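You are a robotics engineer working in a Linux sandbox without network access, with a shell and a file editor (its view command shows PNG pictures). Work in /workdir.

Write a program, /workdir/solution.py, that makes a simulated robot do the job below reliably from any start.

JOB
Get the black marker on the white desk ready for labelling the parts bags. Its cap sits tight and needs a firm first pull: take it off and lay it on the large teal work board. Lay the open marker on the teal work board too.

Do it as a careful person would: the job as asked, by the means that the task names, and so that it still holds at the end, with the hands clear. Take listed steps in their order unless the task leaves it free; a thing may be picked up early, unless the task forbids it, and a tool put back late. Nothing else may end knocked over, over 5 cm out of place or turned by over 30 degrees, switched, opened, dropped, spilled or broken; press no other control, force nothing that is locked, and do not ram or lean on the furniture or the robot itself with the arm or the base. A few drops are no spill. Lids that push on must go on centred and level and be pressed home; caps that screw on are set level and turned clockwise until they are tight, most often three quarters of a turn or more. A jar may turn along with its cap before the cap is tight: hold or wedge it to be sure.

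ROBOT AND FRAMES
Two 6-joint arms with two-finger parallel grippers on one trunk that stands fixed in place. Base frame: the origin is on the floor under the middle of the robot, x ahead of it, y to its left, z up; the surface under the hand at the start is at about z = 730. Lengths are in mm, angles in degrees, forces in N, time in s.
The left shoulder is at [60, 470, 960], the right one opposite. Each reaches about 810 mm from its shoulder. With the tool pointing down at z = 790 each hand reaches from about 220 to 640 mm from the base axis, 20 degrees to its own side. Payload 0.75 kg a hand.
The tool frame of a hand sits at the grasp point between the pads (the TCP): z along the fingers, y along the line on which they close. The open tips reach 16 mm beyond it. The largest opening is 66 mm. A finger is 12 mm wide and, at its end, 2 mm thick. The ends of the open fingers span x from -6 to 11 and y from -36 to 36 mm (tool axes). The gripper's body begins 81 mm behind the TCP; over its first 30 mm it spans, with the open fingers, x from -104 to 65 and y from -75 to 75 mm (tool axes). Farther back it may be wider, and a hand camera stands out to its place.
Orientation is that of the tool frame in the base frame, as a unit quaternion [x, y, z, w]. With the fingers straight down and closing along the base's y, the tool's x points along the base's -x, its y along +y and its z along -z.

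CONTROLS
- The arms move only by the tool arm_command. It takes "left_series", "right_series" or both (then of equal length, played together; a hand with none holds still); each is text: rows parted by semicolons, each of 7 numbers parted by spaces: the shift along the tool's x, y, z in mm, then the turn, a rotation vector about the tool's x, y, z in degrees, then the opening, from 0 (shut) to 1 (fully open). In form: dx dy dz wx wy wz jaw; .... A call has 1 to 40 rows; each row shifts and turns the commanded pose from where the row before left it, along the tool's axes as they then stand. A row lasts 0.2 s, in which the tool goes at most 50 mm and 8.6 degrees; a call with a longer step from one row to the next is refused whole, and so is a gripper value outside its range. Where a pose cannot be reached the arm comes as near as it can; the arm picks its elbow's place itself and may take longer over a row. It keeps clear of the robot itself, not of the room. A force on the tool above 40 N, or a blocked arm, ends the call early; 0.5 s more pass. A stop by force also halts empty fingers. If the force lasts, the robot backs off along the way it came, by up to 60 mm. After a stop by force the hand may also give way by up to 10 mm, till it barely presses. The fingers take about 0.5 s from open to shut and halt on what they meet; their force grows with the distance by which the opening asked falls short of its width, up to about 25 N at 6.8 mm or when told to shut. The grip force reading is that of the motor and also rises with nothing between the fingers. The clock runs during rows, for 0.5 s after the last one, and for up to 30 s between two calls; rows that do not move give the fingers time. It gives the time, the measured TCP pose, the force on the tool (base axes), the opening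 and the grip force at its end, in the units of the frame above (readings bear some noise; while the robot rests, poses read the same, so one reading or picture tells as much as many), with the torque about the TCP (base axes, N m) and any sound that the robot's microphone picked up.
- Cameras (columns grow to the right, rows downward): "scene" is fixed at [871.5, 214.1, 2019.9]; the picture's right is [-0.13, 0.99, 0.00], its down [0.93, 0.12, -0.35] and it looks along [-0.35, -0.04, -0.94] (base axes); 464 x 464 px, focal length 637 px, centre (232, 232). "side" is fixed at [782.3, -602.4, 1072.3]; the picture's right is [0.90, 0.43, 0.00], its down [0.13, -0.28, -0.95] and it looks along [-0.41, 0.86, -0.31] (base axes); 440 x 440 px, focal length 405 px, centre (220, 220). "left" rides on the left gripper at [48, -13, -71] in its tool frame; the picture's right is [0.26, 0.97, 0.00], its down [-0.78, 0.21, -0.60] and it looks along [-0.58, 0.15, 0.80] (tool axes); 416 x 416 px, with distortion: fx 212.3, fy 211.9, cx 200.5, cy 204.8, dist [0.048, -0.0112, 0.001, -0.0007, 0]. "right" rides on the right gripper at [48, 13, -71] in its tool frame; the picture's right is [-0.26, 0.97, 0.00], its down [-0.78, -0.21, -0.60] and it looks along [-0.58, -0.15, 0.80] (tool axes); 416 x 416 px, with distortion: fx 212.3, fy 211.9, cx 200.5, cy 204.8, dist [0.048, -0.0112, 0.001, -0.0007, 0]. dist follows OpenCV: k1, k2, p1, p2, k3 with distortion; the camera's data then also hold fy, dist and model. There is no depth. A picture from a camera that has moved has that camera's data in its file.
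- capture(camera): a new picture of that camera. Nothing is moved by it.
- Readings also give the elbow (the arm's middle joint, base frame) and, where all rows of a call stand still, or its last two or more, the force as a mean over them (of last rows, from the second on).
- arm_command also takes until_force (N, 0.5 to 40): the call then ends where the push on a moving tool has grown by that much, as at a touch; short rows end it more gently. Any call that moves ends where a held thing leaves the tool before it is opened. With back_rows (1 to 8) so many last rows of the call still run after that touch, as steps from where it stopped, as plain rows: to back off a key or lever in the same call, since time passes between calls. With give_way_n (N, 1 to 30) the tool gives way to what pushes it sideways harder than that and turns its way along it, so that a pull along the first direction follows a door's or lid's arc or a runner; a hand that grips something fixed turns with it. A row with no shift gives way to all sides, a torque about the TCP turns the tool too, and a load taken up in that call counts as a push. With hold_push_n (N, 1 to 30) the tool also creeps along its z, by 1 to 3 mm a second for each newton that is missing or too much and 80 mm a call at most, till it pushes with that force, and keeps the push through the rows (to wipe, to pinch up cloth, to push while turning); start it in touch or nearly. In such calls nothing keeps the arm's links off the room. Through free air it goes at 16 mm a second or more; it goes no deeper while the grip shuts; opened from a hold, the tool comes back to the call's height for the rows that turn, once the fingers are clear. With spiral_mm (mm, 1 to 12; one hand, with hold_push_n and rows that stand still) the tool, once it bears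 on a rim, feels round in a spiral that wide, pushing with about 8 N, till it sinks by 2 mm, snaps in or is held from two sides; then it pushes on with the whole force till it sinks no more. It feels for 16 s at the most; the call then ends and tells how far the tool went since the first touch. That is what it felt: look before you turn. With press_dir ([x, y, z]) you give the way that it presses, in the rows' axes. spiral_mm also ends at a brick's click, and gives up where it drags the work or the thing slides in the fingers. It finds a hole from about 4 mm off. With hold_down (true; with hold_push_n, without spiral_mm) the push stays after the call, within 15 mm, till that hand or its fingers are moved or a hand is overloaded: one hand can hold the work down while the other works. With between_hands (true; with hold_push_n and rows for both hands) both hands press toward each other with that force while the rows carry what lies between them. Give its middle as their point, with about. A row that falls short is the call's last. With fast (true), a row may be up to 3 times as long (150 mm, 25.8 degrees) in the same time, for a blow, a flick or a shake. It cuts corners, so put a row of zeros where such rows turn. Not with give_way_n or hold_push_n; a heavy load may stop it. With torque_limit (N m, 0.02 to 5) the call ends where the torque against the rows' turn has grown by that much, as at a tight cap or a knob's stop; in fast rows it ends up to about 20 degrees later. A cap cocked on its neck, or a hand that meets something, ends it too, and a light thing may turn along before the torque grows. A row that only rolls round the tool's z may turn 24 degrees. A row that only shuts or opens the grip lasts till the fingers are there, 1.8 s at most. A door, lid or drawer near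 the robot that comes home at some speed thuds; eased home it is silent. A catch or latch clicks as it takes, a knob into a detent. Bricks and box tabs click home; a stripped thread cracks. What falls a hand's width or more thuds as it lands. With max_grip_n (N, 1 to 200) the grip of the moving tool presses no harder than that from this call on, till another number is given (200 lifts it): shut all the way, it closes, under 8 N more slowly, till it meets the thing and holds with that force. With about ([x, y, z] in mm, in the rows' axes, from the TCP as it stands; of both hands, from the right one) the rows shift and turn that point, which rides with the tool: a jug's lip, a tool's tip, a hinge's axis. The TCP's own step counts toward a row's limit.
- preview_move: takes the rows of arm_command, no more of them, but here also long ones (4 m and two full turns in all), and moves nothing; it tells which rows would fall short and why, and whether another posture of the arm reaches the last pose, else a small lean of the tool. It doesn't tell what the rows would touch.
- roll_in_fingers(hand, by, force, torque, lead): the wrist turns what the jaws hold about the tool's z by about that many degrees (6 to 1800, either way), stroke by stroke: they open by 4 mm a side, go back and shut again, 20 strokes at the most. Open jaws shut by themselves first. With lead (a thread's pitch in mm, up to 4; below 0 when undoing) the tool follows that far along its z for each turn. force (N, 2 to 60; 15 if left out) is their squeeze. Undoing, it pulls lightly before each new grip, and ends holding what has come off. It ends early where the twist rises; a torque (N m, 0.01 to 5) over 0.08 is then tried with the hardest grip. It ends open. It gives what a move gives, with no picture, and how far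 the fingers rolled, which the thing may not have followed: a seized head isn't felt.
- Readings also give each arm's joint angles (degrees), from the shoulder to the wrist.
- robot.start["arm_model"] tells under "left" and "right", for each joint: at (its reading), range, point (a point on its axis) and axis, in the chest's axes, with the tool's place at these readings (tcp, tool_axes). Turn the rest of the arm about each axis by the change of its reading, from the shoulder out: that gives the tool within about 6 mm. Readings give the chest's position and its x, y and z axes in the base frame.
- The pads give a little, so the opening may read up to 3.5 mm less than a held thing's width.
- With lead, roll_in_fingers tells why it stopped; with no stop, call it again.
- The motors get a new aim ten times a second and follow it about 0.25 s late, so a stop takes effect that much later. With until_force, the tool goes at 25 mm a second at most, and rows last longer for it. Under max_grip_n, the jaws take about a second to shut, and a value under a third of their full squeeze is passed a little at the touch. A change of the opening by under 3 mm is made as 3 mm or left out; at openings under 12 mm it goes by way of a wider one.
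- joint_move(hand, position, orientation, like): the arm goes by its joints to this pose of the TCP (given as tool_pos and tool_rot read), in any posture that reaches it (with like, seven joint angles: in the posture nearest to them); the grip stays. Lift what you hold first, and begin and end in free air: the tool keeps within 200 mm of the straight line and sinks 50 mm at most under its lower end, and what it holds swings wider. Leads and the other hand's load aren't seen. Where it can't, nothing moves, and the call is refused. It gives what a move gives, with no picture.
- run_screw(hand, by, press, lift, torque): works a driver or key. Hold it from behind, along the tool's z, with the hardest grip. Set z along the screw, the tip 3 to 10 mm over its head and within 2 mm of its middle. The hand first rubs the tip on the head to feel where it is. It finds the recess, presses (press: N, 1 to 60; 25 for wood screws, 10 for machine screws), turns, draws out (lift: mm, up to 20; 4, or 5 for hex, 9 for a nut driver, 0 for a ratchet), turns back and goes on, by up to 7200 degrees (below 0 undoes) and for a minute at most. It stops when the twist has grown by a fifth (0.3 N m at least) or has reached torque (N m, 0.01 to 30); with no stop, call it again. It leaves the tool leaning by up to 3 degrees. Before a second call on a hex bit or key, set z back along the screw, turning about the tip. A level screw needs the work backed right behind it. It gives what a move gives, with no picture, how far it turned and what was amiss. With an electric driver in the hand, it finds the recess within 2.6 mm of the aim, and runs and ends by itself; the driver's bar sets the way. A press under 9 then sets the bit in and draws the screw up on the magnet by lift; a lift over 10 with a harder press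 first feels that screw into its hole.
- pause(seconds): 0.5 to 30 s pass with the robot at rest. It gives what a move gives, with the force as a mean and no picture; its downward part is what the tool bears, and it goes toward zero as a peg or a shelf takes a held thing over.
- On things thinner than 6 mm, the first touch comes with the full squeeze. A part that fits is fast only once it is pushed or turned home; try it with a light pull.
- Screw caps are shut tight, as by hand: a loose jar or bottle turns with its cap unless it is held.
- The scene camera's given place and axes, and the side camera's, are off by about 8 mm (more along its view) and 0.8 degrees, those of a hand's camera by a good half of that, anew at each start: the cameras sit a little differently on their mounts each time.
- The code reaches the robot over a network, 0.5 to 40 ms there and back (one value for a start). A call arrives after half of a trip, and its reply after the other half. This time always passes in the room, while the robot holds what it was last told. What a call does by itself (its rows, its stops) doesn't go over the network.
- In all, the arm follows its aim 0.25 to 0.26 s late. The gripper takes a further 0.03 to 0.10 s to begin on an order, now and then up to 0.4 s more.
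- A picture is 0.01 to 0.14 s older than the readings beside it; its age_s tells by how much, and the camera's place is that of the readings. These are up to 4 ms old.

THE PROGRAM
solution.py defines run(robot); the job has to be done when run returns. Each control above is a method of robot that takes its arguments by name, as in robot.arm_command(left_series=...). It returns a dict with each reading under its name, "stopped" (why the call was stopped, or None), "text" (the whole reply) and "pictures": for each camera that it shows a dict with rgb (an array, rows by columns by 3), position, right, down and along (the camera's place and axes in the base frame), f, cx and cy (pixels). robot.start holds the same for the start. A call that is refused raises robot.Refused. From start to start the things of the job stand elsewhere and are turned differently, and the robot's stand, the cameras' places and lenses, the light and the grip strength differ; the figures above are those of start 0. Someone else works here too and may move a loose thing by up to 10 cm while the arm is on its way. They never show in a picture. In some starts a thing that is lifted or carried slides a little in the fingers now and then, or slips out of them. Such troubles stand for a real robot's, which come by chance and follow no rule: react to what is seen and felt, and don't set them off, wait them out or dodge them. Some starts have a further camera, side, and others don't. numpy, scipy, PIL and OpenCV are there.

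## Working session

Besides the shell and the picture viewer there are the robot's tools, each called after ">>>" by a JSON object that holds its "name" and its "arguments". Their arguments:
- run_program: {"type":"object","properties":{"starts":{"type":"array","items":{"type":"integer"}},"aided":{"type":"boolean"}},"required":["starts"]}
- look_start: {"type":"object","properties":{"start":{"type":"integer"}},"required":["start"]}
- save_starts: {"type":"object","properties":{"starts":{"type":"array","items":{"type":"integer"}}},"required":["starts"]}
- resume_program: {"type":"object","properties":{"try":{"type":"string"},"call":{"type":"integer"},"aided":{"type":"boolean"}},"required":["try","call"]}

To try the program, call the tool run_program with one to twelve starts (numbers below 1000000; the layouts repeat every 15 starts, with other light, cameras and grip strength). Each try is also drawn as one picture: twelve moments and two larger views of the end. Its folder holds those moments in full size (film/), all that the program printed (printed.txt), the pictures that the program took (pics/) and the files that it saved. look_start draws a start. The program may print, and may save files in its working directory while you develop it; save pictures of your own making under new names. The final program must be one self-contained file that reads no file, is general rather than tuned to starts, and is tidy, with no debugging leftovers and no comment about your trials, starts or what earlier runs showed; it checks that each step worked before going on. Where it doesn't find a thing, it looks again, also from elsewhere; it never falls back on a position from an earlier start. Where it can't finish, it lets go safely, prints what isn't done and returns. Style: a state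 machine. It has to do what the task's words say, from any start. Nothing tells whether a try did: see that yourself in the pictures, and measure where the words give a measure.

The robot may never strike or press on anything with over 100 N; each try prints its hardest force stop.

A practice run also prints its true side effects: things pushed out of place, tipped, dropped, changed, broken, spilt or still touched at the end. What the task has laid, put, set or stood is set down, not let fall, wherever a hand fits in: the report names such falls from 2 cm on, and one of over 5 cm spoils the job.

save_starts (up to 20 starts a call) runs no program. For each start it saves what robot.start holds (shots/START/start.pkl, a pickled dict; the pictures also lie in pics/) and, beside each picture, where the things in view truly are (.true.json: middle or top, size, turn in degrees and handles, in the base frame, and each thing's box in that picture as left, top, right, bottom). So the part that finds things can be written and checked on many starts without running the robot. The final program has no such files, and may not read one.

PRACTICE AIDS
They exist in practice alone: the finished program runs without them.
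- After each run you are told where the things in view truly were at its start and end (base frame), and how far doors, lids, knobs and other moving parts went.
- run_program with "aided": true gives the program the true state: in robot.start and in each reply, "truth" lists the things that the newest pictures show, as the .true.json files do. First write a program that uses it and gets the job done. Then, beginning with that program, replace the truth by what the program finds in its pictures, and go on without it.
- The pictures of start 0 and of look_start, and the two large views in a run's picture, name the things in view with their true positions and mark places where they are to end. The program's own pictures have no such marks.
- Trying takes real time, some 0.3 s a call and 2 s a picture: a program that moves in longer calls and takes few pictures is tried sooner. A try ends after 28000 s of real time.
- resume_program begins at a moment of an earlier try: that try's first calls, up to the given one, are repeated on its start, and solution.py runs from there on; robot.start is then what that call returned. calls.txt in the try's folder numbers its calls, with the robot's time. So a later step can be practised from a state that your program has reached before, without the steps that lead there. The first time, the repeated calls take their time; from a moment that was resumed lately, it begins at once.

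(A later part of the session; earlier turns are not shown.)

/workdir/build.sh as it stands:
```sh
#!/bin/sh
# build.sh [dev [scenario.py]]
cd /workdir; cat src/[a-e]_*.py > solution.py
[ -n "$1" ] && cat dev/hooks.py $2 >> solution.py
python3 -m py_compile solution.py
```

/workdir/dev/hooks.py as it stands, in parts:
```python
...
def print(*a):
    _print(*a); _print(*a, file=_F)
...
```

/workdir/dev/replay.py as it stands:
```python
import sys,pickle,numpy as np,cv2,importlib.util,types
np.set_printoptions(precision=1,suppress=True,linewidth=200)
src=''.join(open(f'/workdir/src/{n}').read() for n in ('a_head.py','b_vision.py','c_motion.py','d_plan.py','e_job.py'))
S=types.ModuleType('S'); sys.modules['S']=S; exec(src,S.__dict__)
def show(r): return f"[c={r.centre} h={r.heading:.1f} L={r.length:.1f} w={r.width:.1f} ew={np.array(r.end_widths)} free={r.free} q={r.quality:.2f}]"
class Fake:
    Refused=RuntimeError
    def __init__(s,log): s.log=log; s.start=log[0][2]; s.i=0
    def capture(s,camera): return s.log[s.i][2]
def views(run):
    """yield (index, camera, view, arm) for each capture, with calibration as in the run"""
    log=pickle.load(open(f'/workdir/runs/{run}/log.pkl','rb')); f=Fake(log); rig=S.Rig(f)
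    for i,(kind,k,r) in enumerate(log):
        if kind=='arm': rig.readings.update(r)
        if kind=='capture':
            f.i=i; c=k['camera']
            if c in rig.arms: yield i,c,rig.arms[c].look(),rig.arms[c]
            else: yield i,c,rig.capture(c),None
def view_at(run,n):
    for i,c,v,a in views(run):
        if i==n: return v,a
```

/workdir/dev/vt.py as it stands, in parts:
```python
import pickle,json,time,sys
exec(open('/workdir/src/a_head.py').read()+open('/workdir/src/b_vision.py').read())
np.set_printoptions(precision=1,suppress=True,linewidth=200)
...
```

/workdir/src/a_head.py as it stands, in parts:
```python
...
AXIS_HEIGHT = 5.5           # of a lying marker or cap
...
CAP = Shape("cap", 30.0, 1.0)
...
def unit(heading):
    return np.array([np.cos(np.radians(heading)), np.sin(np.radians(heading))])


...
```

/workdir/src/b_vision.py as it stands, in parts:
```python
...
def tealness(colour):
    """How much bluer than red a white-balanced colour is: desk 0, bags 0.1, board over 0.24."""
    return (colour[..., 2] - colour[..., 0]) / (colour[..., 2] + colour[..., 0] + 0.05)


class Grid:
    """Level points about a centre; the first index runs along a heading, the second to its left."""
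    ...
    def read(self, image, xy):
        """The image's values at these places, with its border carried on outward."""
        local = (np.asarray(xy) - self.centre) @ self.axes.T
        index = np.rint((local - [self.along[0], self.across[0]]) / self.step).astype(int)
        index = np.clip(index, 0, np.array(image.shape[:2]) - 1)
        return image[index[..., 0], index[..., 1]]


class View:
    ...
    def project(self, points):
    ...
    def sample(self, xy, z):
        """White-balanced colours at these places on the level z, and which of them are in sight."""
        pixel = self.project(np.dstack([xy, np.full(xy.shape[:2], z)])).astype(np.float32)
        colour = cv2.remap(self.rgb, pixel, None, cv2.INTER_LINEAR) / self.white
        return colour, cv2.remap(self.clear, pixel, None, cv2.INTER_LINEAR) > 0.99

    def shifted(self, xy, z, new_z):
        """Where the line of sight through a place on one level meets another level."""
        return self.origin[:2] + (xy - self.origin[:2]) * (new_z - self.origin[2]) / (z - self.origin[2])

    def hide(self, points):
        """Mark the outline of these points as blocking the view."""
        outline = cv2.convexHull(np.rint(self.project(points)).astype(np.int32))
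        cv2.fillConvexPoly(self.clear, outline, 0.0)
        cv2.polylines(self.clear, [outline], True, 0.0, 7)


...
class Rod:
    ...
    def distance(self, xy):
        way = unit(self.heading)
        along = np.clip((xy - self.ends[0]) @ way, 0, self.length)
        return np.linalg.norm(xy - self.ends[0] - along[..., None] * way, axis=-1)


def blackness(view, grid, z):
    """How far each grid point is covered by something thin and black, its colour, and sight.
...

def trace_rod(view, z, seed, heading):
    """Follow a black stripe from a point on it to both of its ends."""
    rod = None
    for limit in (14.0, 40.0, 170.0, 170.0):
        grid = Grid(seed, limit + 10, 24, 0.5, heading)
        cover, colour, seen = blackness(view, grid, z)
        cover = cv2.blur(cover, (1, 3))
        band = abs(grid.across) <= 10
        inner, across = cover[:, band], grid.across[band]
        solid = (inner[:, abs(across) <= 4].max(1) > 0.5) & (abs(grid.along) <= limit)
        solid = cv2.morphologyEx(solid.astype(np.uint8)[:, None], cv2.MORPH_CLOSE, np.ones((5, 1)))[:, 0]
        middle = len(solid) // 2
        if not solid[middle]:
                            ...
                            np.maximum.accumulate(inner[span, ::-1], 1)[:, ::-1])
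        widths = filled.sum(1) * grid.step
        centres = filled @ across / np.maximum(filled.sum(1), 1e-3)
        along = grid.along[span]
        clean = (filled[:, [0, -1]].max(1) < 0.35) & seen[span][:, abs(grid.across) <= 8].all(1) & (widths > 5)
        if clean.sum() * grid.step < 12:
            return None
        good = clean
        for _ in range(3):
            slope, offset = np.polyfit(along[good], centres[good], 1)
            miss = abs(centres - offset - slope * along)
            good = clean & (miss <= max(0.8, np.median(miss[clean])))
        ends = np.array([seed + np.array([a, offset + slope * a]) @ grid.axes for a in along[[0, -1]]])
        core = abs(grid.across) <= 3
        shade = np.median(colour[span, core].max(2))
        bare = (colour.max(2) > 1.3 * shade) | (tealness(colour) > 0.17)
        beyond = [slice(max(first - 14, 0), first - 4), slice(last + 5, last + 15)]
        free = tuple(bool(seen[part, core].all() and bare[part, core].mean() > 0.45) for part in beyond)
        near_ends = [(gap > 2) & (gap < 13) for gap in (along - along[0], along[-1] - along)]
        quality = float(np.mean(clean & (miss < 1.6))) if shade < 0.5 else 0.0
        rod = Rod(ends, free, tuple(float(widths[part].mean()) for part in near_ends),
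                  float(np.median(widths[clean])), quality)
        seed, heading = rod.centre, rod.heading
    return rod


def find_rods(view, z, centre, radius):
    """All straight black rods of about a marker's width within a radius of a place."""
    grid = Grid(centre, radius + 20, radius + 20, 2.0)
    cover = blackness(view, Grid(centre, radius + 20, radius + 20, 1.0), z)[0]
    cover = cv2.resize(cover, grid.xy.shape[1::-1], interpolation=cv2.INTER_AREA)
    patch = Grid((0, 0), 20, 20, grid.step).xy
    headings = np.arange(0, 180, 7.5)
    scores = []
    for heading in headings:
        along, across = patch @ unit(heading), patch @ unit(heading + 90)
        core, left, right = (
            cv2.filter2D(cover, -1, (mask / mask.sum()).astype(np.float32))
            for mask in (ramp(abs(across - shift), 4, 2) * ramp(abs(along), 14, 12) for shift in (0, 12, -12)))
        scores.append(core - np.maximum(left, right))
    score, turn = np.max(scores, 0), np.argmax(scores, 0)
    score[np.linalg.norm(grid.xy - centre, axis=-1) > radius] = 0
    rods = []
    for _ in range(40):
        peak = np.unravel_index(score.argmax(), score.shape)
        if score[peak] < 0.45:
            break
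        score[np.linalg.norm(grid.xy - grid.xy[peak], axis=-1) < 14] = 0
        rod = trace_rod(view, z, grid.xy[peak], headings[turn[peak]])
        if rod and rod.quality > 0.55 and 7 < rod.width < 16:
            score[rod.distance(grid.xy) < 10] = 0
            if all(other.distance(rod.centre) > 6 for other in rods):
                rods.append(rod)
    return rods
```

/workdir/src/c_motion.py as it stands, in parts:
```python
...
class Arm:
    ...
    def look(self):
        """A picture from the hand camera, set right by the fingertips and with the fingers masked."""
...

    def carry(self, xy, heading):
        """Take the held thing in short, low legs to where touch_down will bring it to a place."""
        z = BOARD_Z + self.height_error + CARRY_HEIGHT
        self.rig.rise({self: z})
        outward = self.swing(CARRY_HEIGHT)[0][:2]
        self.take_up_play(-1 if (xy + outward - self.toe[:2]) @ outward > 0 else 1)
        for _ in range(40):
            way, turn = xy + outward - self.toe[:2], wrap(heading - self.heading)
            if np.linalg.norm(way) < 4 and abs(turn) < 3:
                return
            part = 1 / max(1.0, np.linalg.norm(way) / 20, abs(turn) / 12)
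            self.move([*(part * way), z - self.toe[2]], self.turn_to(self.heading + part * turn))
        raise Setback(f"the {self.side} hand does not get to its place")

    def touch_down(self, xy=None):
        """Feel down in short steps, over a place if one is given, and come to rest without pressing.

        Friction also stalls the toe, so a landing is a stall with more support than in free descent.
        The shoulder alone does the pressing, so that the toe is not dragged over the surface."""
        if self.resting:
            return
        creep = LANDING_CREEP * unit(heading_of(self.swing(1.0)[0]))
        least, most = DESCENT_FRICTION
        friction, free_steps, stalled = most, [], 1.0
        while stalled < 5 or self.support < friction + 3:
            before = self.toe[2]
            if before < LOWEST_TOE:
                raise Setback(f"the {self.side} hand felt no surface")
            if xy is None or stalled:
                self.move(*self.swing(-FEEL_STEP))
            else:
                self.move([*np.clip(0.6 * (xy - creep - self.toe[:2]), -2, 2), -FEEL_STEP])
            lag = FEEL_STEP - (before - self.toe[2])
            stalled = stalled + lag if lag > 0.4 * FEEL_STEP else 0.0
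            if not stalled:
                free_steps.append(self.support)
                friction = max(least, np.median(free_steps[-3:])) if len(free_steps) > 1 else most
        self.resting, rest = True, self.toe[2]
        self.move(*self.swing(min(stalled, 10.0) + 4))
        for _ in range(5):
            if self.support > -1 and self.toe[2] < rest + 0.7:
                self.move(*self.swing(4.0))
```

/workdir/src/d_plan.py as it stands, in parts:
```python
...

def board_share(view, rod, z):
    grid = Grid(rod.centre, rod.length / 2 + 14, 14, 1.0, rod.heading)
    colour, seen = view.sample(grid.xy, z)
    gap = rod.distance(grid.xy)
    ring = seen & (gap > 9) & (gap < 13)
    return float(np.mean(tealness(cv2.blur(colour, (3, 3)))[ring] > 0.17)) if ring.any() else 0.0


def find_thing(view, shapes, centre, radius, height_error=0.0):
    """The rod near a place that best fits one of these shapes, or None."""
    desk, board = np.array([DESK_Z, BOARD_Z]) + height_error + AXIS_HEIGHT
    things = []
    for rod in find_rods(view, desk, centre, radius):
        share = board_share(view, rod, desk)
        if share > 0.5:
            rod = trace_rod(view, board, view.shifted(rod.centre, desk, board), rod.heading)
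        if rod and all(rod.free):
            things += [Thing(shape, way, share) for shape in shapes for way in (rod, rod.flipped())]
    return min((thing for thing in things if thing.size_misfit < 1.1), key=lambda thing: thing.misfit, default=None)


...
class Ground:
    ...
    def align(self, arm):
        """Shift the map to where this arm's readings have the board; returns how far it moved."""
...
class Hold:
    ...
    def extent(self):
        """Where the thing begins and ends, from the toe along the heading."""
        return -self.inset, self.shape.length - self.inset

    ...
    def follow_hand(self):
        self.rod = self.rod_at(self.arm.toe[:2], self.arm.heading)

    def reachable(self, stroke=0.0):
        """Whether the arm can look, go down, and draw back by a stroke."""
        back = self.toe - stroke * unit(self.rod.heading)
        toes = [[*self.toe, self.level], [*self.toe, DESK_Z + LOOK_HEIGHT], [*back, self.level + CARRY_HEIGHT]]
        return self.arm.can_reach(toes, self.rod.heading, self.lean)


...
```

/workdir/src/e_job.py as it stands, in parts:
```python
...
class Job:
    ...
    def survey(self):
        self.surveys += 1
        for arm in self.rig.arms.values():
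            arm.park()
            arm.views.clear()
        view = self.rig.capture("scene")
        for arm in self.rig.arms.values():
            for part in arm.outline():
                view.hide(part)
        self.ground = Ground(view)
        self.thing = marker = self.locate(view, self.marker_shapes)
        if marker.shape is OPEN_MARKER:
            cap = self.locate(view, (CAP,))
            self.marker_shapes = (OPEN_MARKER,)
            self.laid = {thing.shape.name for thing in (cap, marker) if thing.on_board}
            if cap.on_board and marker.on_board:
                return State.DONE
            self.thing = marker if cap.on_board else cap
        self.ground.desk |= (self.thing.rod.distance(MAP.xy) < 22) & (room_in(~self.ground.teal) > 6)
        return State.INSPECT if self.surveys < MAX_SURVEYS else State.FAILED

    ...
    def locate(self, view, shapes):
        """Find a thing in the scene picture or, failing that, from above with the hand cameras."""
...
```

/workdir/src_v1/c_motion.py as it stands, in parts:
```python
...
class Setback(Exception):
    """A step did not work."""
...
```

View /tmp/a.png

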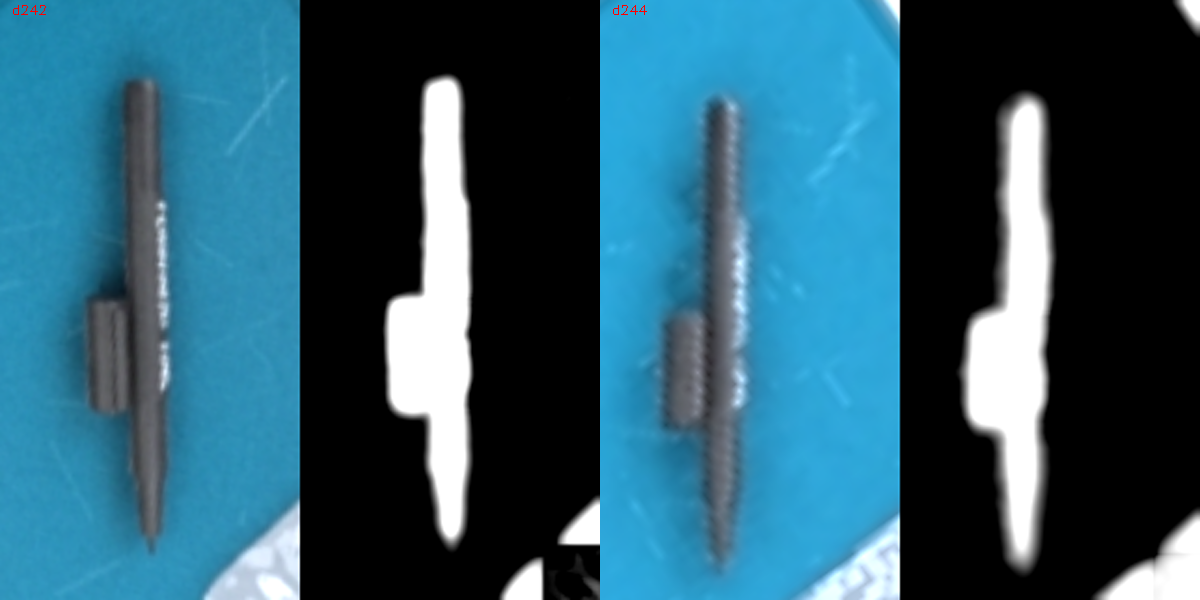

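```bash
cd /workdir && python3 - <<'E'
import re
def sub(f,a,b):
    s=open(f).read(); assert s.count(a)==1,(f,a,s.count(a)); open(f,'w').write(s.replace(a,b))
sub('src/b_vision.py','''def trace_rod(view, z, seed, heading):
    """Follow a black stripe from a point on it to both of its ends."""
    rod = None
    for limit in (14.0, 40.0, 170.0, 170.0):
''','''def trace_rod(view, z, seed, heading, limits=(14.0, 40.0, 170.0, 170.0)):
    """Follow a black stripe from a point on it to both of its ends, a little farther in each pass."""
    rod = None
    for limit in limits:
''')
sub('src/d_plan.py','''            rod = trace_rod(view, board, view.shifted(rod.centre, desk, board), rod.heading)
''','''            rod = trace_rod(view, board, view.shifted(rod.centre, desk, board), rod.heading, (170.0, 170.0))
''')
sub('src/d_plan.py','''def board_share(view, rod, z):
    grid = Grid(rod.centre, rod.length / 2 + 14, 14, 1.0, rod.heading)
    colour, seen = view.sample(grid.xy, z)
    gap = rod.distance(grid.xy)
    ring = seen & (gap > 9) & (gap < 13)
    return float(np.mean(tealness(cv2.blur(colour, (3, 3)))[ring] > 0.17)) if ring.any() else 0.0
''','''def colours_round(view, rod, z):
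    """The colours of the ground in a ring round a rod."""
    grid = Grid(rod.centre, rod.length / 2 + 14, 14, 1.0, rod.heading)
    colour, seen = view.sample(grid.xy, z)
    gap = rod.distance(grid.xy)
    return cv2.blur(colour, (3, 3))[seen & (gap > 9) & (gap < 13)]


def paint_over(view, thing):
    """Take a thing out of a picture, so that what lies against it stands alone."""
    rod, z = thing.rod, thing.level + AXIS_HEIGHT
    edges = [[*(end + side * (rod.width / 2 + 0.5) * unit(rod.heading + 90)), z] for end in rod.ends for side in (-1, 1)]
    ground = np.median(colours_round(view, rod, z), 0) * view.white
    cv2.fillConvexPoly(view.rgb, view.outline(np.array(edges)), ground.tolist())
''')
sub('src/d_plan.py','''        share = board_share(view, rod, desk)
''','''        share = float(np.mean(tealness(colours_round(view, rod, desk)) > 0.17))
''')
sub('src/b_vision.py','''    def hide(self, points):
        """Mark the outline of these points as blocking the view."""
        outline = cv2.convexHull(np.rint(self.project(points)).astype(np.int32))
''','''    def outline(self, points):
        return cv2.convexHull(np.rint(self.project(points)).astype(np.int32))

    def hide(self, points):
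        """Mark the outline of these points as blocking the view."""
        outline = self.outline(points)
''')
sub('src/d_plan.py','''    def reachable(self, stroke=0.0):
''','''    def sags(self):
        """Whether the far end of a held marker hangs low, which makes it look short from above."""
        if self.shape is CAP:
            return False
        toe, heading, reach = self.arm.toe, self.arm.heading, self.extent[1]
        rod = trace_rod(self.arm.look(), toe[2] + AXIS_HEIGHT, toe[:2] + 0.4 * reach * unit(heading), heading)
        return bool(rod and rod.free[1] and np.linalg.norm(rod.ends[1] - toe[:2]) < 0.85 * reach)

    def reachable(self, stroke=0.0):
''')
sub('src/c_motion.py','''    def carry(self, xy, heading):
        """Take the held thing in short, low legs to where touch_down will bring it to a place."""
''','''    def carry(self, xy, heading, must_stop):
        """Take the held thing in short, low legs to where touch_down will bring it to a place.

        Returns whether it got there; must_stop is asked before each leg."""
''')
sub('src/c_motion.py','''            if np.linalg.norm(way) < 4 and abs(turn) < 3:
                return
            part''','''            if np.linalg.norm(way) < 4 and abs(turn) < 3:
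                return True
            if must_stop():
                return False
            part''')
sub('src/e_job.py','''        for _ in range(3):
            hold.follow_hand()
            spot = find_spot(self.ground, hold)
            if not spot:
                raise Setback(f"no room within reach for the {name}")
            try:
                arm.carry(spot.toe, spot.heading)
            finally:
                self.last_place[name] = arm.toe[:2]
            arm.look()
            if self.ground.align(arm) < 9:
                break
''','''        for _ in range(5):
            hold.follow_hand()
            spot = find_spot(self.ground, hold)
            if not spot:
                raise Setback(f"no room within reach for the {name}")
            try:
                arrived = arm.carry(spot.toe, spot.heading, hold.sags)
            finally:
                self.last_place[name] = arm.toe[:2]
            if arrived:
                arm.look()
                if self.ground.align(arm) < 9:
                    break
            else:
                print("The marker hangs in the fingers; setting it down levels it.")
                arm.touch_down()
''')
sub('src/e_job.py','''            cap = self.locate(view, (CAP,))
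''','''            paint_over(view, marker)
            cap = self.locate(view, (CAP,))
''')
E
cat > /tmp/t.py <<'E'
import sys,glob,os
sys.path.insert(0,'/workdir/dev')
from replay import *
for i,c,v,a in views('012_start32'):
    if i not in (242,244): continue
    t=S.find_thing(v,(S.OPEN_MARKER,),np.array([525,65.]),100)
    print(i,show(t.rod),t.board_share)
    S.paint_over(v,t)
    k=S.find_thing(v,(S.CAP,),np.array([480,80.]),180)
    print(k and (show(k.rod),k.board_share,k.misfit))
    g=S.Grid((525,65),80,40,0.5,54)
    cov,col,seen=S.blackness(v,g,747.5)
    cv2.imwrite(f'/tmp/d{i}.png',np.hstack([np.clip(col[...,::-1]*300,0,255),np.dstack([cov*255]*3)]).astype(np.uint8))
for run in sorted(glob.glob('/workdir/runs/01[02]_*')+glob.glob('/workdir/runs/00[89]_*')):
    name=os.path.basename(run)
    for i,c,v,a in views(name):
        if a is None or not 7<a.opening<9.3: continue
        rod=S.trace_rod(v,a.toe[2]+5.5,a.toe[:2]+40*S.unit(a.heading),a.heading)
        print(name,i,rod and (rod.free[1], round(np.linalg.norm(rod.ends[1]-a.toe[:2]))),end=' | ')
E
python3 /tmp/t.py; python3 dev/mont.py 2 600 /tmp/d242.png /tmp/d244.png
```

```text
242 [c=[527.4  66.7] h=55.1 L=124.0 w=10.8 ew=[10.2  7.1] free=(True, True) q=0.71] 0.9035418236623964
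('[c=[543.5  70.1] h=55.6 L=32.0 w=10.8 ew=[10.7 10.7] free=(True, True) q=0.97]', 1.0, np.float64(0.2502114524582542))
244 [c=[535.6  67.4] h=53.5 L=124.0 w=10.9 ew=[10.1  7.4] free=(True, True) q=0.71] 0.9135514018691588
('[c=[550.9  69.8] h=53.4 L=33.5 w=10.6 ew=[10.  10.7] free=(True, True) q=0.94]', 1.0, np.float64(0.5090356960383249))
008_start10 109 (False, 86) | 008_start11 112 (False, 79) | 008_start12 134 (False, 85) | 008_start7 108 (False, 77) | 008_start8 156 (False, 88) | 008_start8 159 (False, 88) | 009_start13 112 (False, 90) | 009_start14 106 (False, 92) | 009_start15 113 (False, 80) | 009_start16 108 (False, 84) | 009_start17 113 (False, 88) | 009_start9 109 (False, 84) | 010_start18 115 (False, 84) | 010_start19 113 (False, 81) | 010_start20 117 (False, 80) | 010_start21 117 (False, 73) | 010_start23 125 (False, 88) | 012_start24 123 (False, 82) | 012_start25 136 (False, 85) | 012_start26 116 (False, 87) | 012_start27 137 (False, 79) | 012_start28 138 (False, 81) | 012_start29 131 (False, 89) | 012_start30 114 (False, 92) | 012_start31 113 (False, 87) | 012_start32 223 None | 012_start33 117 (False, 86) | 012_start34 110 (False, 82) | 012_start35 110 (False, 75) | 
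```

View /tmp/a.png

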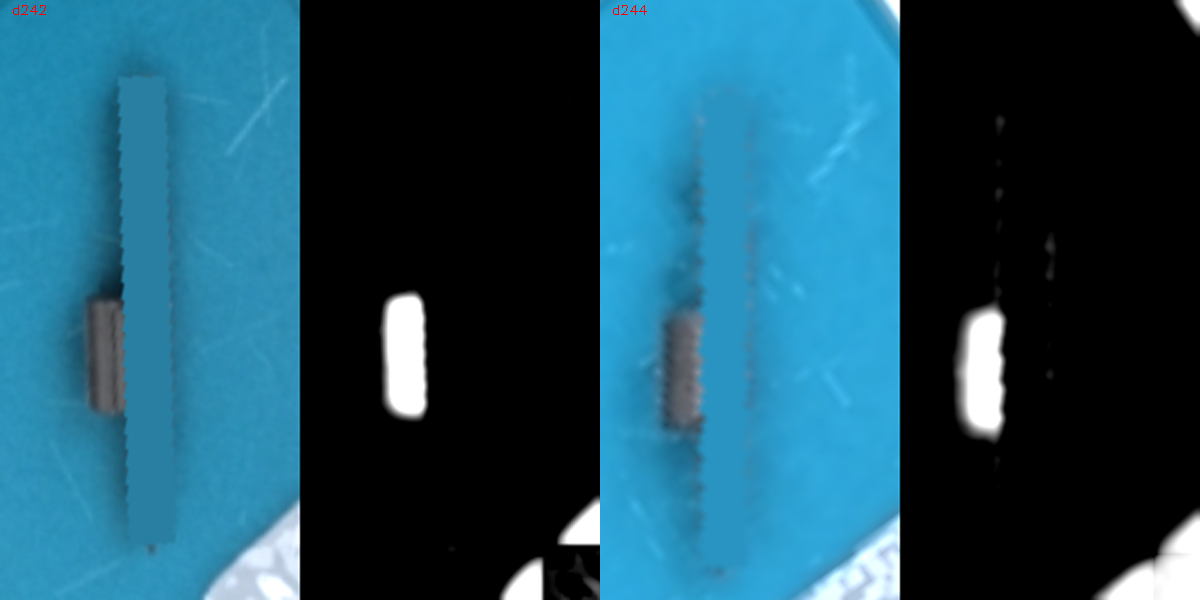

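```bash
cd /workdir && cat > dev/ed.py <<'E'
def sub(f,a,b):
    f='/workdir/src/'+f
    s=open(f).read(); assert s.count(a)==1,(f,a,s.count(a)); open(f,'w').write(s.replace(a,b))
E
python3 - <<'E'
import sys; sys.path.insert(0,'/workdir/dev')
from ed import sub
sub('b_vision.py','''def trace_rod(view, z, seed, heading, limits=(14.0, 40.0, 170.0, 170.0)):
    """Follow a black stripe from a point on it to both of its ends, a little farther in each pass."""
    rod = None
    for limit in limits:
''','''def trace_rod(view, z, seed, heading, rough=False):
    """Follow a black stripe from a point on it to both of its ends.

    A rough heading is first bettered on short stretches of the stripe."""
    rod = None
    for limit in (14.0, 40.0, 170.0, 170.0) if rough else (170.0, 170.0):
''')
sub('b_vision.py','''grid.xy[peak], headings[turn[peak]])''','''grid.xy[peak], headings[turn[peak]], rough=True)''')
sub('d_plan.py',''', rod.heading, (170.0, 170.0))''',''', rod.heading)''')
sub('d_plan.py','''        share = float(np.mean(tealness(colours_round(view, rod, desk)) > 0.17))
''','''        share = board_share(colours_round(view, rod, desk))
''')
sub('d_plan.py','''def paint_over(''','''def board_share(colours):
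    """How many of these colours are the board's; black things do not count."""
    teal = tealness(colours) > 0.17
    return float(teal.sum() / max(np.sum(teal | (colours.max(1) > 0.4)), 1))


def paint_over(''')
E
python3 /tmp/t.py; cat dev/regress.py; ls /tmp/items.pkl
```

```text
242 [c=[527.4  66.7] h=55.1 L=124.0 w=10.8 ew=[10.2  7.1] free=(True, True) q=0.71] 1.0
('[c=[543.5  70.1] h=55.6 L=32.0 w=10.8 ew=[10.7 10.7] free=(True, True) q=0.97]', 1.0, np.float64(0.2502114524582542))
244 [c=[535.6  67.4] h=53.5 L=124.0 w=10.9 ew=[10.1  7.4] free=(True, True) q=0.71] 0.9982978723404256
('[c=[550.9  69.8] h=53.4 L=33.5 w=10.6 ew=[10.  10.7] free=(True, True) q=0.94]', 1.0, np.float64(0.5090356960383249))
008_start10 109 (False, 86) | 008_start11 112 (False, 79) | 008_start12 134 (False, 85) | 008_start7 108 (False, 77) | 008_start8 156 (False, 88) | 008_start8 159 (False, 88) | 009_start13 112 (False, 91) | 009_start14 106 (False, 92) | 009_start15 113 (False, 80) | 009_start16 108 (False, 84) | 009_start17 113 (False, 89) | 009_start9 109 (False, 84) | 010_start18 115 (False, 84) | 010_start19 113 (False, 81) | 010_start20 117 (False, 80) | 010_start21 117 (False, 72) | 010_start23 125 (False, 88) | 012_start24 123 (False, 82) | 012_start25 136 (False, 85) | 012_start26 116 (False, 87) | 012_start27 137 (False, 79) | 012_start28 138 (False, 81) | 012_start29 131 (False, 89) | 012_start30 114 (False, 92) | 012_start31 113 (False, 87) | 012_start32 223 (True, 74) | 012_start33 117 (False, 86) | 012_start34 110 (False, 82) | 012_start35 110 (False, 75) | import sys; sys.path.insert(0,'/workdir/dev')
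from replay import *
items=pickle.load(open('/tmp/items.pkl','rb'))
for run,i,c,d,he,name,L,xy,h,share in items:
    if len(sys.argv)>1 and share<0.5: continue
    v=S.View.__new__(S.View); v.__dict__.update(d)
    shapes=(S.CAP,) if name=='cap' else (S.CAPPED_MARKER,S.OPEN_MARKER)
    t=S.find_thing(v,shapes,xy,70.,he)
    print(run,i,c,name,L,'->',t and f"{t.shape.length} {show(t.rod)} dh={S.wrap(t.rod.heading-h):.0f} share={t.board_share:.2f} misfit={t.misfit:.2f}")
/tmp/items.pkl
```

```bash
cd /workdir && python3 dev/regress.py > /tmp/reg.txt; wc -l /tmp/reg.txt; grep -c None /tmp/reg.txt; grep None /tmp/reg.txt | head; grep -o 'share=[0-9.]*' /tmp/reg.txt | sort | uniq -c; ./build.sh dev
```

```text
74 /tmp/reg.txt
0
     30 share=0.00
      1 share=0.91
     43 share=1.00
```

>>> {"name": "run_program", "arguments": {"starts": [32,33,15,26]}}

```text
start 32: the program ran to its end; ended at 114 s after 140 calls; force stops 0; side effects: none; picture: runs/013_start32/film.png
truly, at the start (base frame, mm): black marker middle [391.0, 14.0, 735.0], turned 0.0 degrees; work board middle [613.0, 196.0, 736.0], turned -90.0 degrees; open plastic bag middle [500.0, 356.0, 789.0]; marker cap middle [391.0, 73.0, 736.0], turned 0.0 degrees; small plastic bag middle [508.0, 248.0, 744.0]; remote back cover middle [530.0, -135.0, 742.0], turned 170.0 degrees; small plastic bag middle [513.0, 165.0, 744.0]; car remote middle [537.0, -136.0, 735.0], turned 170.0 degrees; bag of spare parts middle [701.0, 328.0, 771.0]; remote back cover middle [560.0, -225.0, 742.0], turned -170.0 degrees; car remote middle [567.0, -224.0, 735.0], turned -170.0 degrees; remote back cover middle [625.0, -115.0, 742.0], turned 94.0 degrees; new remote shell middle [626.0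, -122.0, 735.0], turned 94.0 degrees; coin cell middle [492.0, -365.0, 736.0], turned -90.0 degrees; plastic job tag middle [632.0, -230.0, 731.0], turned -94.0 degrees
truly, at the end (base frame, mm): black marker middle [506.0, 50.0, 747.0], turned -39.0 degrees; work board middle [617.0, 198.0, 736.0], turned -90.0 degrees; open plastic bag middle [503.0, 357.0, 789.0]; small plastic bag middle [511.0, 250.0, 744.0]; cell tray middle [490.0, -395.0, 733.0], turned 90.0 degrees; small plastic bag middle [518.0, 167.0, 744.0]; remote back cover middle [560.0, -225.0, 742.0], turned -170.0 degrees; marker cap middle [475.0, 89.0, 748.0], turned 29.0 degrees; car remote middle [567.0, -224.0, 735.0], turned -170.0 degrees; remote back cover middle [530.0, -135.0, 742.0], turned 170.0 degrees; car remote middle [537.0, -136.0, 735.0], turned 170.0 degrees; signal tester button middle [636.0, -325.0, 755.0], slid to -0.0 (shut 0.0, open 2.0); signal tester middle [630.0, -325.0, 741.0], turned -90.0 degrees; plastic job tag middle [632.0, -230.0, 731.0], turned -94.0 degrees; remote back cover middle [625.0, -115.0, 742.0], turned 94.0 degrees; new remote shell middle [626.0, -122.0, 735.0], turned 94.0 degrees
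truly, parts that move: signal tester button slides from 0 (shut) to 2 (open) mm: -0 at the start, -0 to -0 on the way, -0 at the end
SURVEY
INSPECT
GRIP_BARREL
GRIP_CAP
PULL
LAY_CAP
LAY_MARKER
SURVEY
Done: the cap and the open marker lie on the work board.

start 33: the program ran to its end; ended at 204 s after 233 calls; force stops 0; side effects: none; picture: runs/013_start33/film.png
truly, at the start (base frame, mm): black marker middle [441.0, -36.0, 735.0], turned 0.0 degrees; work board middle [668.0, 136.0, 736.0], turned 94.0 degrees; open plastic bag middle [550.0, 306.0, 789.0]; remote back cover middle [580.0, -185.0, 742.0], turned 170.0 degrees; small plastic bag middle [558.0, 198.0, 744.0]; car remote middle [587.0, -186.0, 735.0], turned 170.0 degrees; small plastic bag middle [563.0, 115.0, 744.0]; marker cap middle [441.0, 23.0, 736.0], turned 0.0 degrees; remote back cover middle [610.0, -275.0, 742.0], turned -170.0 degrees; car remote middle [617.0, -274.0, 735.0], turned -170.0 degrees; remote back cover middle [675.0, -165.0, 742.0], turned 94.0 degrees; new remote shell middle [676.0, -172.0, 735.0], turned 94.0 degrees; coin cell middle [542.0, -415.0, 736.0], turned -90.0 degrees; plastic job tag middle [682.0, -280.0, 731.0], turned -94.0 degrees; coin cell middle [539.0, -445.0, 736.0], turned -90.0 degrees; cell tray middle [540.0, -445.0, 733.0], turned 90.0 degrees
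truly, at the end (base frame, mm): black marker middle [572.0, -5.0, 747.0], turned -16.0 degrees; work board middle [668.0, 136.0, 736.0], turned 94.0 degrees; open plastic bag middle [550.0, 306.0, 789.0]; small plastic bag middle [558.0, 198.0, 744.0]; coin cell middle [542.0, -415.0, 736.0], turned -90.0 degrees; cell tray middle [540.0, -445.0, 733.0], turned 90.0 degrees; remote back cover middle [580.0, -185.0, 742.0], turned 170.0 degrees; car remote middle [587.0, -186.0, 735.0], turned 170.0 degrees; remote back cover middle [610.0, -275.0, 742.0], turned -170.0 degrees; coin cell middle [542.0, -475.0, 736.0], turned -90.0 degrees; car remote middle [617.0, -274.0, 735.0], turned -170.0 degrees; small plastic bag middle [563.0, 115.0, 744.0]; marker cap middle [532.0, 6.0, 748.0], turned 180.0 degrees; plastic job tag middle [682.0, -280.0, 731.0], turned -94.0 degrees; signal tester button middle [686.0, -375.0, 755.0], slid to -0.0 (shut 0.0, open 2.0); signal tester middle [680.0, -375.0, 741.0], turned -90.0 degrees
truly, parts that move: signal tester button slides from 0 (shut) to 2 (open) mm: -0 at the start, -0 to -0 on the way, -0 at the end
SURVEY
INSPECT
GRIP_BARREL
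GRIP_CAP
PULL
Setback: the marker left the right hand
RECOVER
Setback: stopped in row 1 (right hand): the held thing left the tool; the commanded pose is now the measured one
SURVEY
INSPECT
MOVE_THING
SURVEY
INSPECT
MOVE_THING
Setback: the marker is not where it was
RECOVER
SURVEY
INSPECT
MOVE_THING
SURVEY
Done: the cap and the open marker lie on the work board.

start 15: the program ran to its end; ended at 113 s after 142 calls; force stops 0; side effects: none; picture: runs/013_start15/film.png
truly, at the start (base frame, mm): black marker middle [391.0, 14.0, 735.0], turned 0.0 degrees; work board middle [617.0, 199.0, 736.0], turned -92.0 degrees; open plastic bag middle [499.0, 345.0, 789.0]; small plastic bag middle [508.0, 245.0, 744.0]; small plastic bag middle [513.0, 162.0, 744.0]; marker cap middle [391.0, 72.0, 736.0], turned 0.0 degrees; bag of spare parts middle [700.0, 325.0, 772.0]; remote back cover middle [530.0, -135.0, 742.0], turned 170.0 degrees; car remote middle [537.0, -136.0, 735.0], turned 170.0 degrees; remote back cover middle [560.0, -225.0, 742.0], turned -170.0 degrees; car remote middle [567.0, -224.0, 735.0], turned -170.0 degrees; remote back cover middle [625.0, -115.0, 742.0], turned 94.0 degrees; new remote shell middle [625.0, -122.0, 735.0], turned 94.0 degrees; coin cell middle [492.0, -365.0, 736.0], turned -90.0 degrees
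truly, at the end (base frame, mm): black marker middle [542.0, 57.0, 747.0], turned -40.0 degrees; work board middle [617.0, 199.0, 736.0], turned -92.0 degrees; open plastic bag middle [499.0, 345.0, 789.0]; small plastic bag middle [508.0, 245.0, 744.0]; small plastic bag middle [513.0, 162.0, 744.0]; remote back cover middle [560.0, -225.0, 742.0], turned -170.0 degrees; car remote middle [567.0, -224.0, 735.0], turned -170.0 degrees; remote back cover middle [530.0, -135.0, 742.0], turned 170.0 degrees; marker cap middle [482.0, 82.0, 748.0], turned 34.0 degrees; car remote middle [537.0, -136.0, 735.0], turned 170.0 degrees; signal tester button middle [636.0, -325.0, 755.0], slid to -0.0 (shut 0.0, open 2.0); signal tester middle [630.0, -325.0, 741.0], turned -90.0 degrees; plastic job tag middle [632.0, -230.0, 731.0], turned -94.0 degrees; remote back cover middle [625.0, -115.0, 742.0], turned 94.0 degrees; new remote shell middle [625.0, -122.0, 735.0], turned 94.0 degrees; bag of spare parts middle [700.0, 325.0, 772.0]
truly, parts that move: signal tester button slides from 0 (shut) to 2 (open) mm: -0 at the start, -0 to -0 on the way, -0 at the end
SURVEY
INSPECT
GRIP_BARREL
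GRIP_CAP
PULL
LAY_CAP
LAY_MARKER
SURVEY
Done: the cap and the open marker lie on the work board.

start 26: the program ran to its end; ended at 126 s after 153 calls; force stops 0; side effects: none; picture: runs/013_start26/film.png
truly, at the start (base frame, mm): black marker middle [391.0, 14.0, 735.0], turned 0.0 degrees; work board middle [638.0, 178.0, 736.0], turned 89.0 degrees; open plastic bag middle [500.0, 355.0, 789.0]; small plastic bag middle [508.0, 248.0, 744.0]; marker cap middle [391.0, 72.0, 736.0], turned 0.0 degrees; remote back cover middle [530.0, -135.0, 742.0], turned 170.0 degrees; small plastic bag middle [513.0, 165.0, 744.0]; car remote middle [537.0, -136.0, 735.0], turned 170.0 degrees; bag of spare parts middle [700.0, 328.0, 772.0]; remote back cover middle [560.0, -225.0, 742.0], turned -170.0 degrees; car remote middle [567.0, -224.0, 735.0], turned -170.0 degrees; remote back cover middle [625.0, -115.0, 742.0], turned 94.0 degrees; new remote shell middle [625.0, -122.0, 735.0], turned 94.0 degrees; coin cell middle [492.0, -365.0, 736.0], turned -90.0 degrees; plastic job tag middle [632.0, -230.0, 731.0], turned -94.0 degrees; coin cell middle [489.0, -395.0, 736.0], turned -90.0 degrees
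truly, at the end (base frame, mm): black marker middle [511.0, 39.0, 747.0], turned -25.0 degrees; work board middle [638.0, 178.0, 736.0], turned 89.0 degrees; open plastic bag middle [500.0, 355.0, 789.0]; small plastic bag middle [508.0, 248.0, 744.0]; coin cell middle [492.0, -365.0, 736.0], turned -90.0 degrees; coin cell middle [489.0, -395.0, 736.0], turned -90.0 degrees; cell tray middle [490.0, -395.0, 733.0], turned 90.0 degrees; coin cell middle [492.0, -425.0, 736.0], turned -90.0 degrees; small plastic bag middle [513.0, 165.0, 744.0]; remote back cover middle [560.0, -225.0, 742.0], turned -170.0 degrees; car remote middle [567.0, -224.0, 735.0], turned -170.0 degrees; remote back cover middle [530.0, -135.0, 742.0], turned 170.0 degrees; marker cap middle [486.0, 82.0, 748.0], turned 27.0 degrees; car remote middle [537.0, -136.0, 735.0], turned 170.0 degrees; signal tester button middle [636.0, -325.0, 755.0], slid to -0.0 (shut 0.0, open 2.0); signal tester middle [630.0, -325.0, 741.0], turned -90.0 degrees
truly, parts that move: signal tester button slides from 0 (shut) to 2 (open) mm: -0 at the start, -0 to -0 on the way, -0 at the end
SURVEY
INSPECT
GRIP_BARREL
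GRIP_CAP
PULL
LAY_CAP
LAY_MARKER
Setback: the marker left the right hand
RECOVER
SURVEY
Done: the cap and the open marker lie on the work board.
```

```bash
cd /workdir && grep -n -v '^    #[0-9]* [lr] ' runs/013_start33/trace.txt | sed -n '18,80p' | grep -v capture | cut -c1-200; grep -n -B14 -A3 'Setback: the marker left' runs/013_start26/trace.txt | cut -c1-200; grep -c hangs runs/013*/printed.txt
```

```text
45:    > aim [c=[437.5 -26.4] h=-91.3 L=127.5 w=9.8 ew=[11.1 19.1] free=(True, False) q=0.81] want=[438.6  22.3] miss=[-2.4  0. ] (0.1s)
64:    > aim [c=[435.3  -9.7] h=-91.1 L=93.0 w=10.6 ew=[12.2 10.2] free=(True, False) q=0.95] want=[435.9  21.8] miss=[-3.   0.7] (0.1s)
66:PULL
95:Setback: the marker left the right hand
96:RECOVER
98:Setback: stopped in row 1 (right hand): the held thing left the tool; the commanded pose is now the measured one
121:SURVEY
125:    > find_thing Shape(name='marker', length=125.0, flare=0.6) [c=[450.  -79.2] h=88.4 L=127.0 w=10.4 ew=[10.3  5.7] free=(True, True) q=0.97] share=0.00 misfit=0.25 (1.0s)
126:    > find_thing Shape(name='cap', length=30.0, flare=1.0) [c=[452.6  39.3] h=90.8 L=30.0 w=12.1 ew=[12.1 12. ] free=(True, True) q=0.98] share=0.00 misfit=0.03 (0.4s)
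127:INSPECT
128:    > best_spot ('left', 35.0, Spot(toe=array([550.,  22.]), heading=-49.20742080102157, merit=26.23261769919023)) (0.1s)
129:    > best_spot ('left', 20.0, Spot(toe=array([538.,  28.]), heading=-54.20742080102157, merit=20.81600120875365)) (0.1s)
130:    > best_spot ('right', 35.0, Spot(toe=array([544.,  -8.]), heading=85.79257919897844, merit=28.713052659329747)) (0.1s)
133:    > find_thing Shape(name='cap', length=30.0, flare=1.0) [c=[443.9  51.5] h=88.7 L=29.0 w=11.1 ew=[11.1 11.1] free=(True, True) q=0.98] share=0.00 misfit=0.12 (0.2s)
134:    > align ('right', array([-12.,   4.])) (0.0s)
135:MOVE_THING
140:    > aim [c=[444.4  54. ] h=88.9 L=29.0 w=11.2 ew=[11.2 11.2] free=(True, True) q=0.98] want=[444.4  54.5] miss=[-0.1  0.4] (0.1s)
157:    > aim [c=[445.6  55.3] h=88.9 L=29.5 w=11.2 ew=[11.2 11.2] free=(True, True) q=0.98] want=[445.6  55.5] miss=[-1.3  1.1] (0.1s)
159:    > align ('right', array([-12.,  10.])) (0.1s)
160:    > best_spot ('right', 35.0, Spot(toe=array([526.,   8.]), heading=88.44801162082281, merit=29.210963249781738)) (0.1s)
178:    > align ('right', array([-10.,  10.])) (0.1s)
197:    > find_thing Shape(name='cap', length=30.0, flare=1.0) [c=[524.7   5.3] h=87.5 L=29.0 w=11.7 ew=[11.6 11.5] free=(True, True) q=0.97] share=1.00 misfit=0.17 (0.1s)
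198:SURVEY
201:    > find_thing Shape(name='marker', length=125.0, flare=0.6) [c=[450.  -79.4] h=88.4 L=126.5 w=10.4 ew=[10.3  5.8] free=(True, True) q=0.97] share=0.00 misfit=0.21 (1.0s)
202:    > find_thing Shape(name='cap', length=30.0, flare=1.0) [c=[534.   -7.5] h=89.9 L=28.0 w=11.2 ew=[10.8 11.4] free=(True, True) q=0.95] share=1.00 misfit=0.33 (0.2s)
203:INSPECT
204:    > best_spot ('left', 35.0, Spot(toe=array([574.,   4.]), heading=-46.57496212411179, merit=15.1953332830996)) (0.1s)
205:    > best_spot ('right', 35.0, Spot(toe=array([562., -56.]), heading=73.42503787588821, merit=27.520263338096857)) (0.1s)
206:    > best_spot ('right', 20.0, Spot(toe=array([556., -56.]), heading=68.42503787588821, merit=27.508881132192826)) (0.1s)
209:    > find_thing Shape(name='marker', length=125.0, flare=0.6) [c=[440.4 -65.9] h=86.8 L=122.0 w=9.8 ew=[9.7 5.9] free=(True, True) q=0.97] share=0.00 misfit=0.19 (0.2s)
210:    > align ('right', array([-14.,   8.])) (0.0s)
211:MOVE_THING
216:Setback: the marker is not where it was
217:RECOVER
219:SURVEY
223:    > find_thing Shape(name='marker', length=125.0, flare=0.6) [c=[441.2 -11. ] h=88.5 L=124.5 w=10.6 ew=[10.2  6.9] free=(True, True) q=0.96] share=0.00 misfit=0.23 (0.9s)
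224:    > find_thing Shape(name='cap', length=30.0, flare=1.0) [c=[534.   -7.6] h=90.1 L=28.0 w=11.2 ew=[10.9 11.3] free=(True, True) q=0.95] share=1.00 misfit=0.31 (0.2s)
225:INSPECT
226:    > best_spot ('left', 35.0, Spot(toe=array([574.,   4.]), heading=-46.540966359537876, merit=15.429601656351913)) (0.1s)
227:    > best_spot ('left', 20.0, None) (0.0s)
228:    > best_spot ('right', 35.0, Spot(toe=array([556., -56.]), heading=68.45903364046212, merit=27.71740075954006)) (0.1s)
229:    > best_spot ('right', 20.0, Spot(toe=array([556., -56.]), heading=68.45903364046212, merit=27.71740075954006)) (0.1s)
232:    > find_thing Shape(name='marker', length=125.0, flare=0.6) [c=[432.4   2.6] h=86.7 L=122.0 w=9.8 ew=[9.7 5.3] free=(True, True) q=0.96] share=0.00 misfit=0.34 (0.2s)
233:    > align ('right', array([-12.,   4.])) (0.0s)
234:MOVE_THING
238:    > aim [c=[432.8   5.3] h=87.0 L=122.5 w=9.9 ew=[9.8 5.2] free=(True, True) q=0.95] want=[431.  -29.9] miss=[-0.4  0.7] (0.1s)
254:    > aim [c=[434.    2.3] h=87.0 L=114.0 w=9.9 ew=[9.8 7.1] free=(True, False) q=0.97] want=[432.4 -28.7] miss=[1.4 0.6] (0.1s)
256:    > align ('right', array([-14.,   4.])) (0.1s)
171-    #130 r t=108.4 d=[-1.1 -0.9 -4. ] toe=[397.2 -56.4 760.8] h=91.3 ln=36.8 rl=1.9 F=[-0.9 -0.3  4.9] w=8.5 g=25.9 
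172-    #131 r t=109.2 d=[-1.1 -1.  -3.9] toe=[394.8 -58.4 754.3] h=91.0 ln=36.4 rl=1.4 F=[-6.6 -4.4  5.2] w=8.5 g=26.1 
173-    # 132 capture right log 132
174-    #133 r t=110.4 d=[17.   9.7  5.4] toe=[409.2 -48.9 758.8] h=86.9 ln=38.7 rl=0.0 F=[-12.2  -8.1   5.1] w=8.5 g=25.7 
175-    # 134 capture right log 134
176-    #135 r t=111.4 d=[16.5 10.4  1.1] toe=[427.4 -40.4 760. ] h=82.9 ln=39.1 rl=-0.6 F=[ -9.7 -10.3   6. ] w=8.5 g=26.1 
177-    # 136 capture right log 136
178-    #137 r t=112.4 d=[16.1 10.9  0.1] toe=[443.4 -27.3 759.6] h=78.8 ln=38.7 rl=-0.1 F=[-11.2 -10.4   6.4] w=8.5 g=26.5 
179-    # 138 capture right log 138
180-    #139 r t=113.4 d=[16.4 10.6  0.5] toe=[461.1 -16.4 759.6] h=75.0 ln=39.0 rl=0.0 F=[-12.6 -11.3   5.9] w=8.5 g=26.1 
181-    # 140 capture right log 140
182-    #141 r t=114.4 d=[16.2 11.1  0.5] toe=[475.7  -5.4 760. ] h=71.6 ln=39.1 rl=0.3 F=[-12.2 -12.6   7.8] w=8.5 g=25.7 
183-    # 142 capture right log 142
184-    #143 r t=116.1 d=[16.4 11.   0. ] toe=[493.5   5.8 759.5] h=67.9 ln=38.9 rl=0.2 F=[ 0.6 -0.3 -1.2] w=0.0 g=20.3 stopped in row 2 (right hand): the held thing left the tool; the commanded pose 
185:Setback: the marker left the right hand
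186-RECOVER
187-    #144 r t=117.2 d=[0. 0. 0.] toe=[492.8   6.  759.5] h=67.8 ln=38.9 rl=0.1 F=[-2.2 -1.7 -0.1] w=6.0 g=0.1 
188-    #145 r t=118.3 d=[0. 0. 0.] toe=[493.2   6.6 760. ] h=67.6 ln=39.2 rl=-0.0 F=[-1.9 -1.8  0.3] w=32.0 g=0.0 
runs/013_start15/printed.txt:0
runs/013_start26/printed.txt:0
runs/013_start32/printed.txt:0
runs/013_start33/printed.txt:0
```

```bash
cd /workdir && sed -n '207,218p' runs/013_start33/trace.txt | cut -c1-170; ls runs/013_start33/pics | grep png | tr '\n' ' '
```

```text
    #152 r t=140.5 d=[119.8 166.4 -22. ] toe=[ 447.9 -121.8  848.2] h=88.4 ln=34.7 rl=0.5 F=[-11.4  -7.9   3.3] w=65.9 g=0.1 
    # 153 capture right log 153
    > find_thing Shape(name='marker', length=125.0, flare=0.6) [c=[440.4 -65.9] h=86.8 L=122.0 w=9.8 ew=[9.7 5.9] free=(True, True) q=0.97] share=0.00 misfit=0.19 (0.2s)
    > align ('right', array([-14.,   8.])) (0.0s)
MOVE_THING
    #154 r t=142.5 d=[ -8.9  21.2 -61.5] toe=[441.8 -97.9 787.2] h=88.7 ln=34.9 rl=0.9 F=[-4.1 -4.9  4.5] w=65.9 g=0.0 
    #155 r t=143.4 d=[ -3.3  -2.9 -15.6] toe=[440.4 -98.2 774.1] h=87.7 ln=35.2 rl=0.7 F=[3.7 1.7 4.9] w=65.9 g=0.0 
    #156 r t=144.2 d=[-1.9 -2.7 -2.4] toe=[438.1 -99.3 771.5] h=87.6 ln=35.3 rl=0.6 F=[4.  3.4 5. ] w=65.9 g=0.1 
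    # 157 capture right log 157
Setback: the marker is not where it was
RECOVER
    #158 r t=145.3 d=[ 2.3  1.7 68.5] toe=[ 432.7 -104.2  816. ] h=86.0 ln=33.8 rl=-1.3 F=[-2.6 -1.5 -7.8] w=65.9 g=0.1 
000_left.png 000_right.png 000_scene.png 000_side.png 004_scene.png 006_right.png 011_right.png 030_right.png 034_left.png 037_left.png 058_left.png 106_scene.png 108_right.png 113_right.png 131_right.png 151_right.png 172_right.png 174_scene.png 176_right.png 181_right.png 185_scene.png 187_right.png 190_right.png 207_right.png 218_right.png 220_right.png 222_right.png 224_right.png 226_right.png 228_right.png 230_right.png 232_right.png 234_right.png 236_right.png 239_right.png 260_right.png 263_scene.png 
```

```bash
cd /workdir && ls shots | tr '\n' ' '; python3 - <<'E'
import json,glob
for d in sorted(glob.glob('/workdir/shots/*'),key=lambda s:int(s.split('/')[-1]))[:15]:
    f=glob.glob(d+'/pics/*scene*.true.json')
    t=json.load(open(f[0]))
    t=t if isinstance(t,list) else t.get('things',t)
    o=[]
    for x in t:
        if x['name'] in('black marker','marker cap','work board'): o.append((x['name'],x.get('middle'),x.get('turn',x.get('turned'))))
    print(d.split('/')[-1],o)
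E
cat dev/s_resume.py build.sh
```

```text
0 1 10 11 12 13 14 15 16 17 18 19 2 3 4 5 6 7 8 9 0 [('black marker', None, None), ('work board', None, None), ('marker cap', None, None)]
1 [('black marker', None, None), ('work board', None, None), ('marker cap', None, None)]
2 [('black marker', None, None), ('work board', None, None), ('marker cap', None, None)]
3 [('black marker', None, None), ('work board', None, None), ('marker cap', None, None)]
4 [('black marker', None, None), ('work board', None, None), ('marker cap', None, None)]
5 [('black marker', None, None), ('work board', None, None), ('marker cap', None, None)]
6 [('black marker', None, None), ('work board', None, None), ('marker cap', None, None)]
7 [('black marker', None, None), ('work board', None, None), ('marker cap', None, None)]
8 [('black marker', None, None), ('work board', None, None), ('marker cap', None, None)]
9 [('black marker', None, None), ('work board', None, None), ('marker cap', None, None)]
10 [('black marker', None, None), ('work board', None, None), ('marker cap', None, None)]
11 [('black marker', None, None), ('work board', None, None), ('marker cap', None, None)]
12 [('black marker', None, None), ('work board', None, None), ('marker cap', None, None)]
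13 [('black marker', None, None), ('work board', None, None), ('marker cap', None, None)]
14 [('black marker', None, None), ('work board', None, None), ('marker cap', None, None)]
def scenario(robot):
    dbg(list(robot.start.keys()))
    job = Job(robot)
    job.marker_shapes = (OPEN_MARKER,)
    job.last_place = {"marker": np.array([516., -19.]), "cap": np.array([550., 90.])}
    for a in job.rig.arms.values():
        a.height_error = 7.0
        a.jaw = a.opening / 66
    job.recover()
    job.run()
#!/bin/sh
# build.sh [dev [scenario.py]]
cd /workdir; cat src/[a-e]_*.py > solution.py
[ -n "$1" ] && cat dev/hooks.py $2 >> solution.py
python3 -m py_compile solution.py
```

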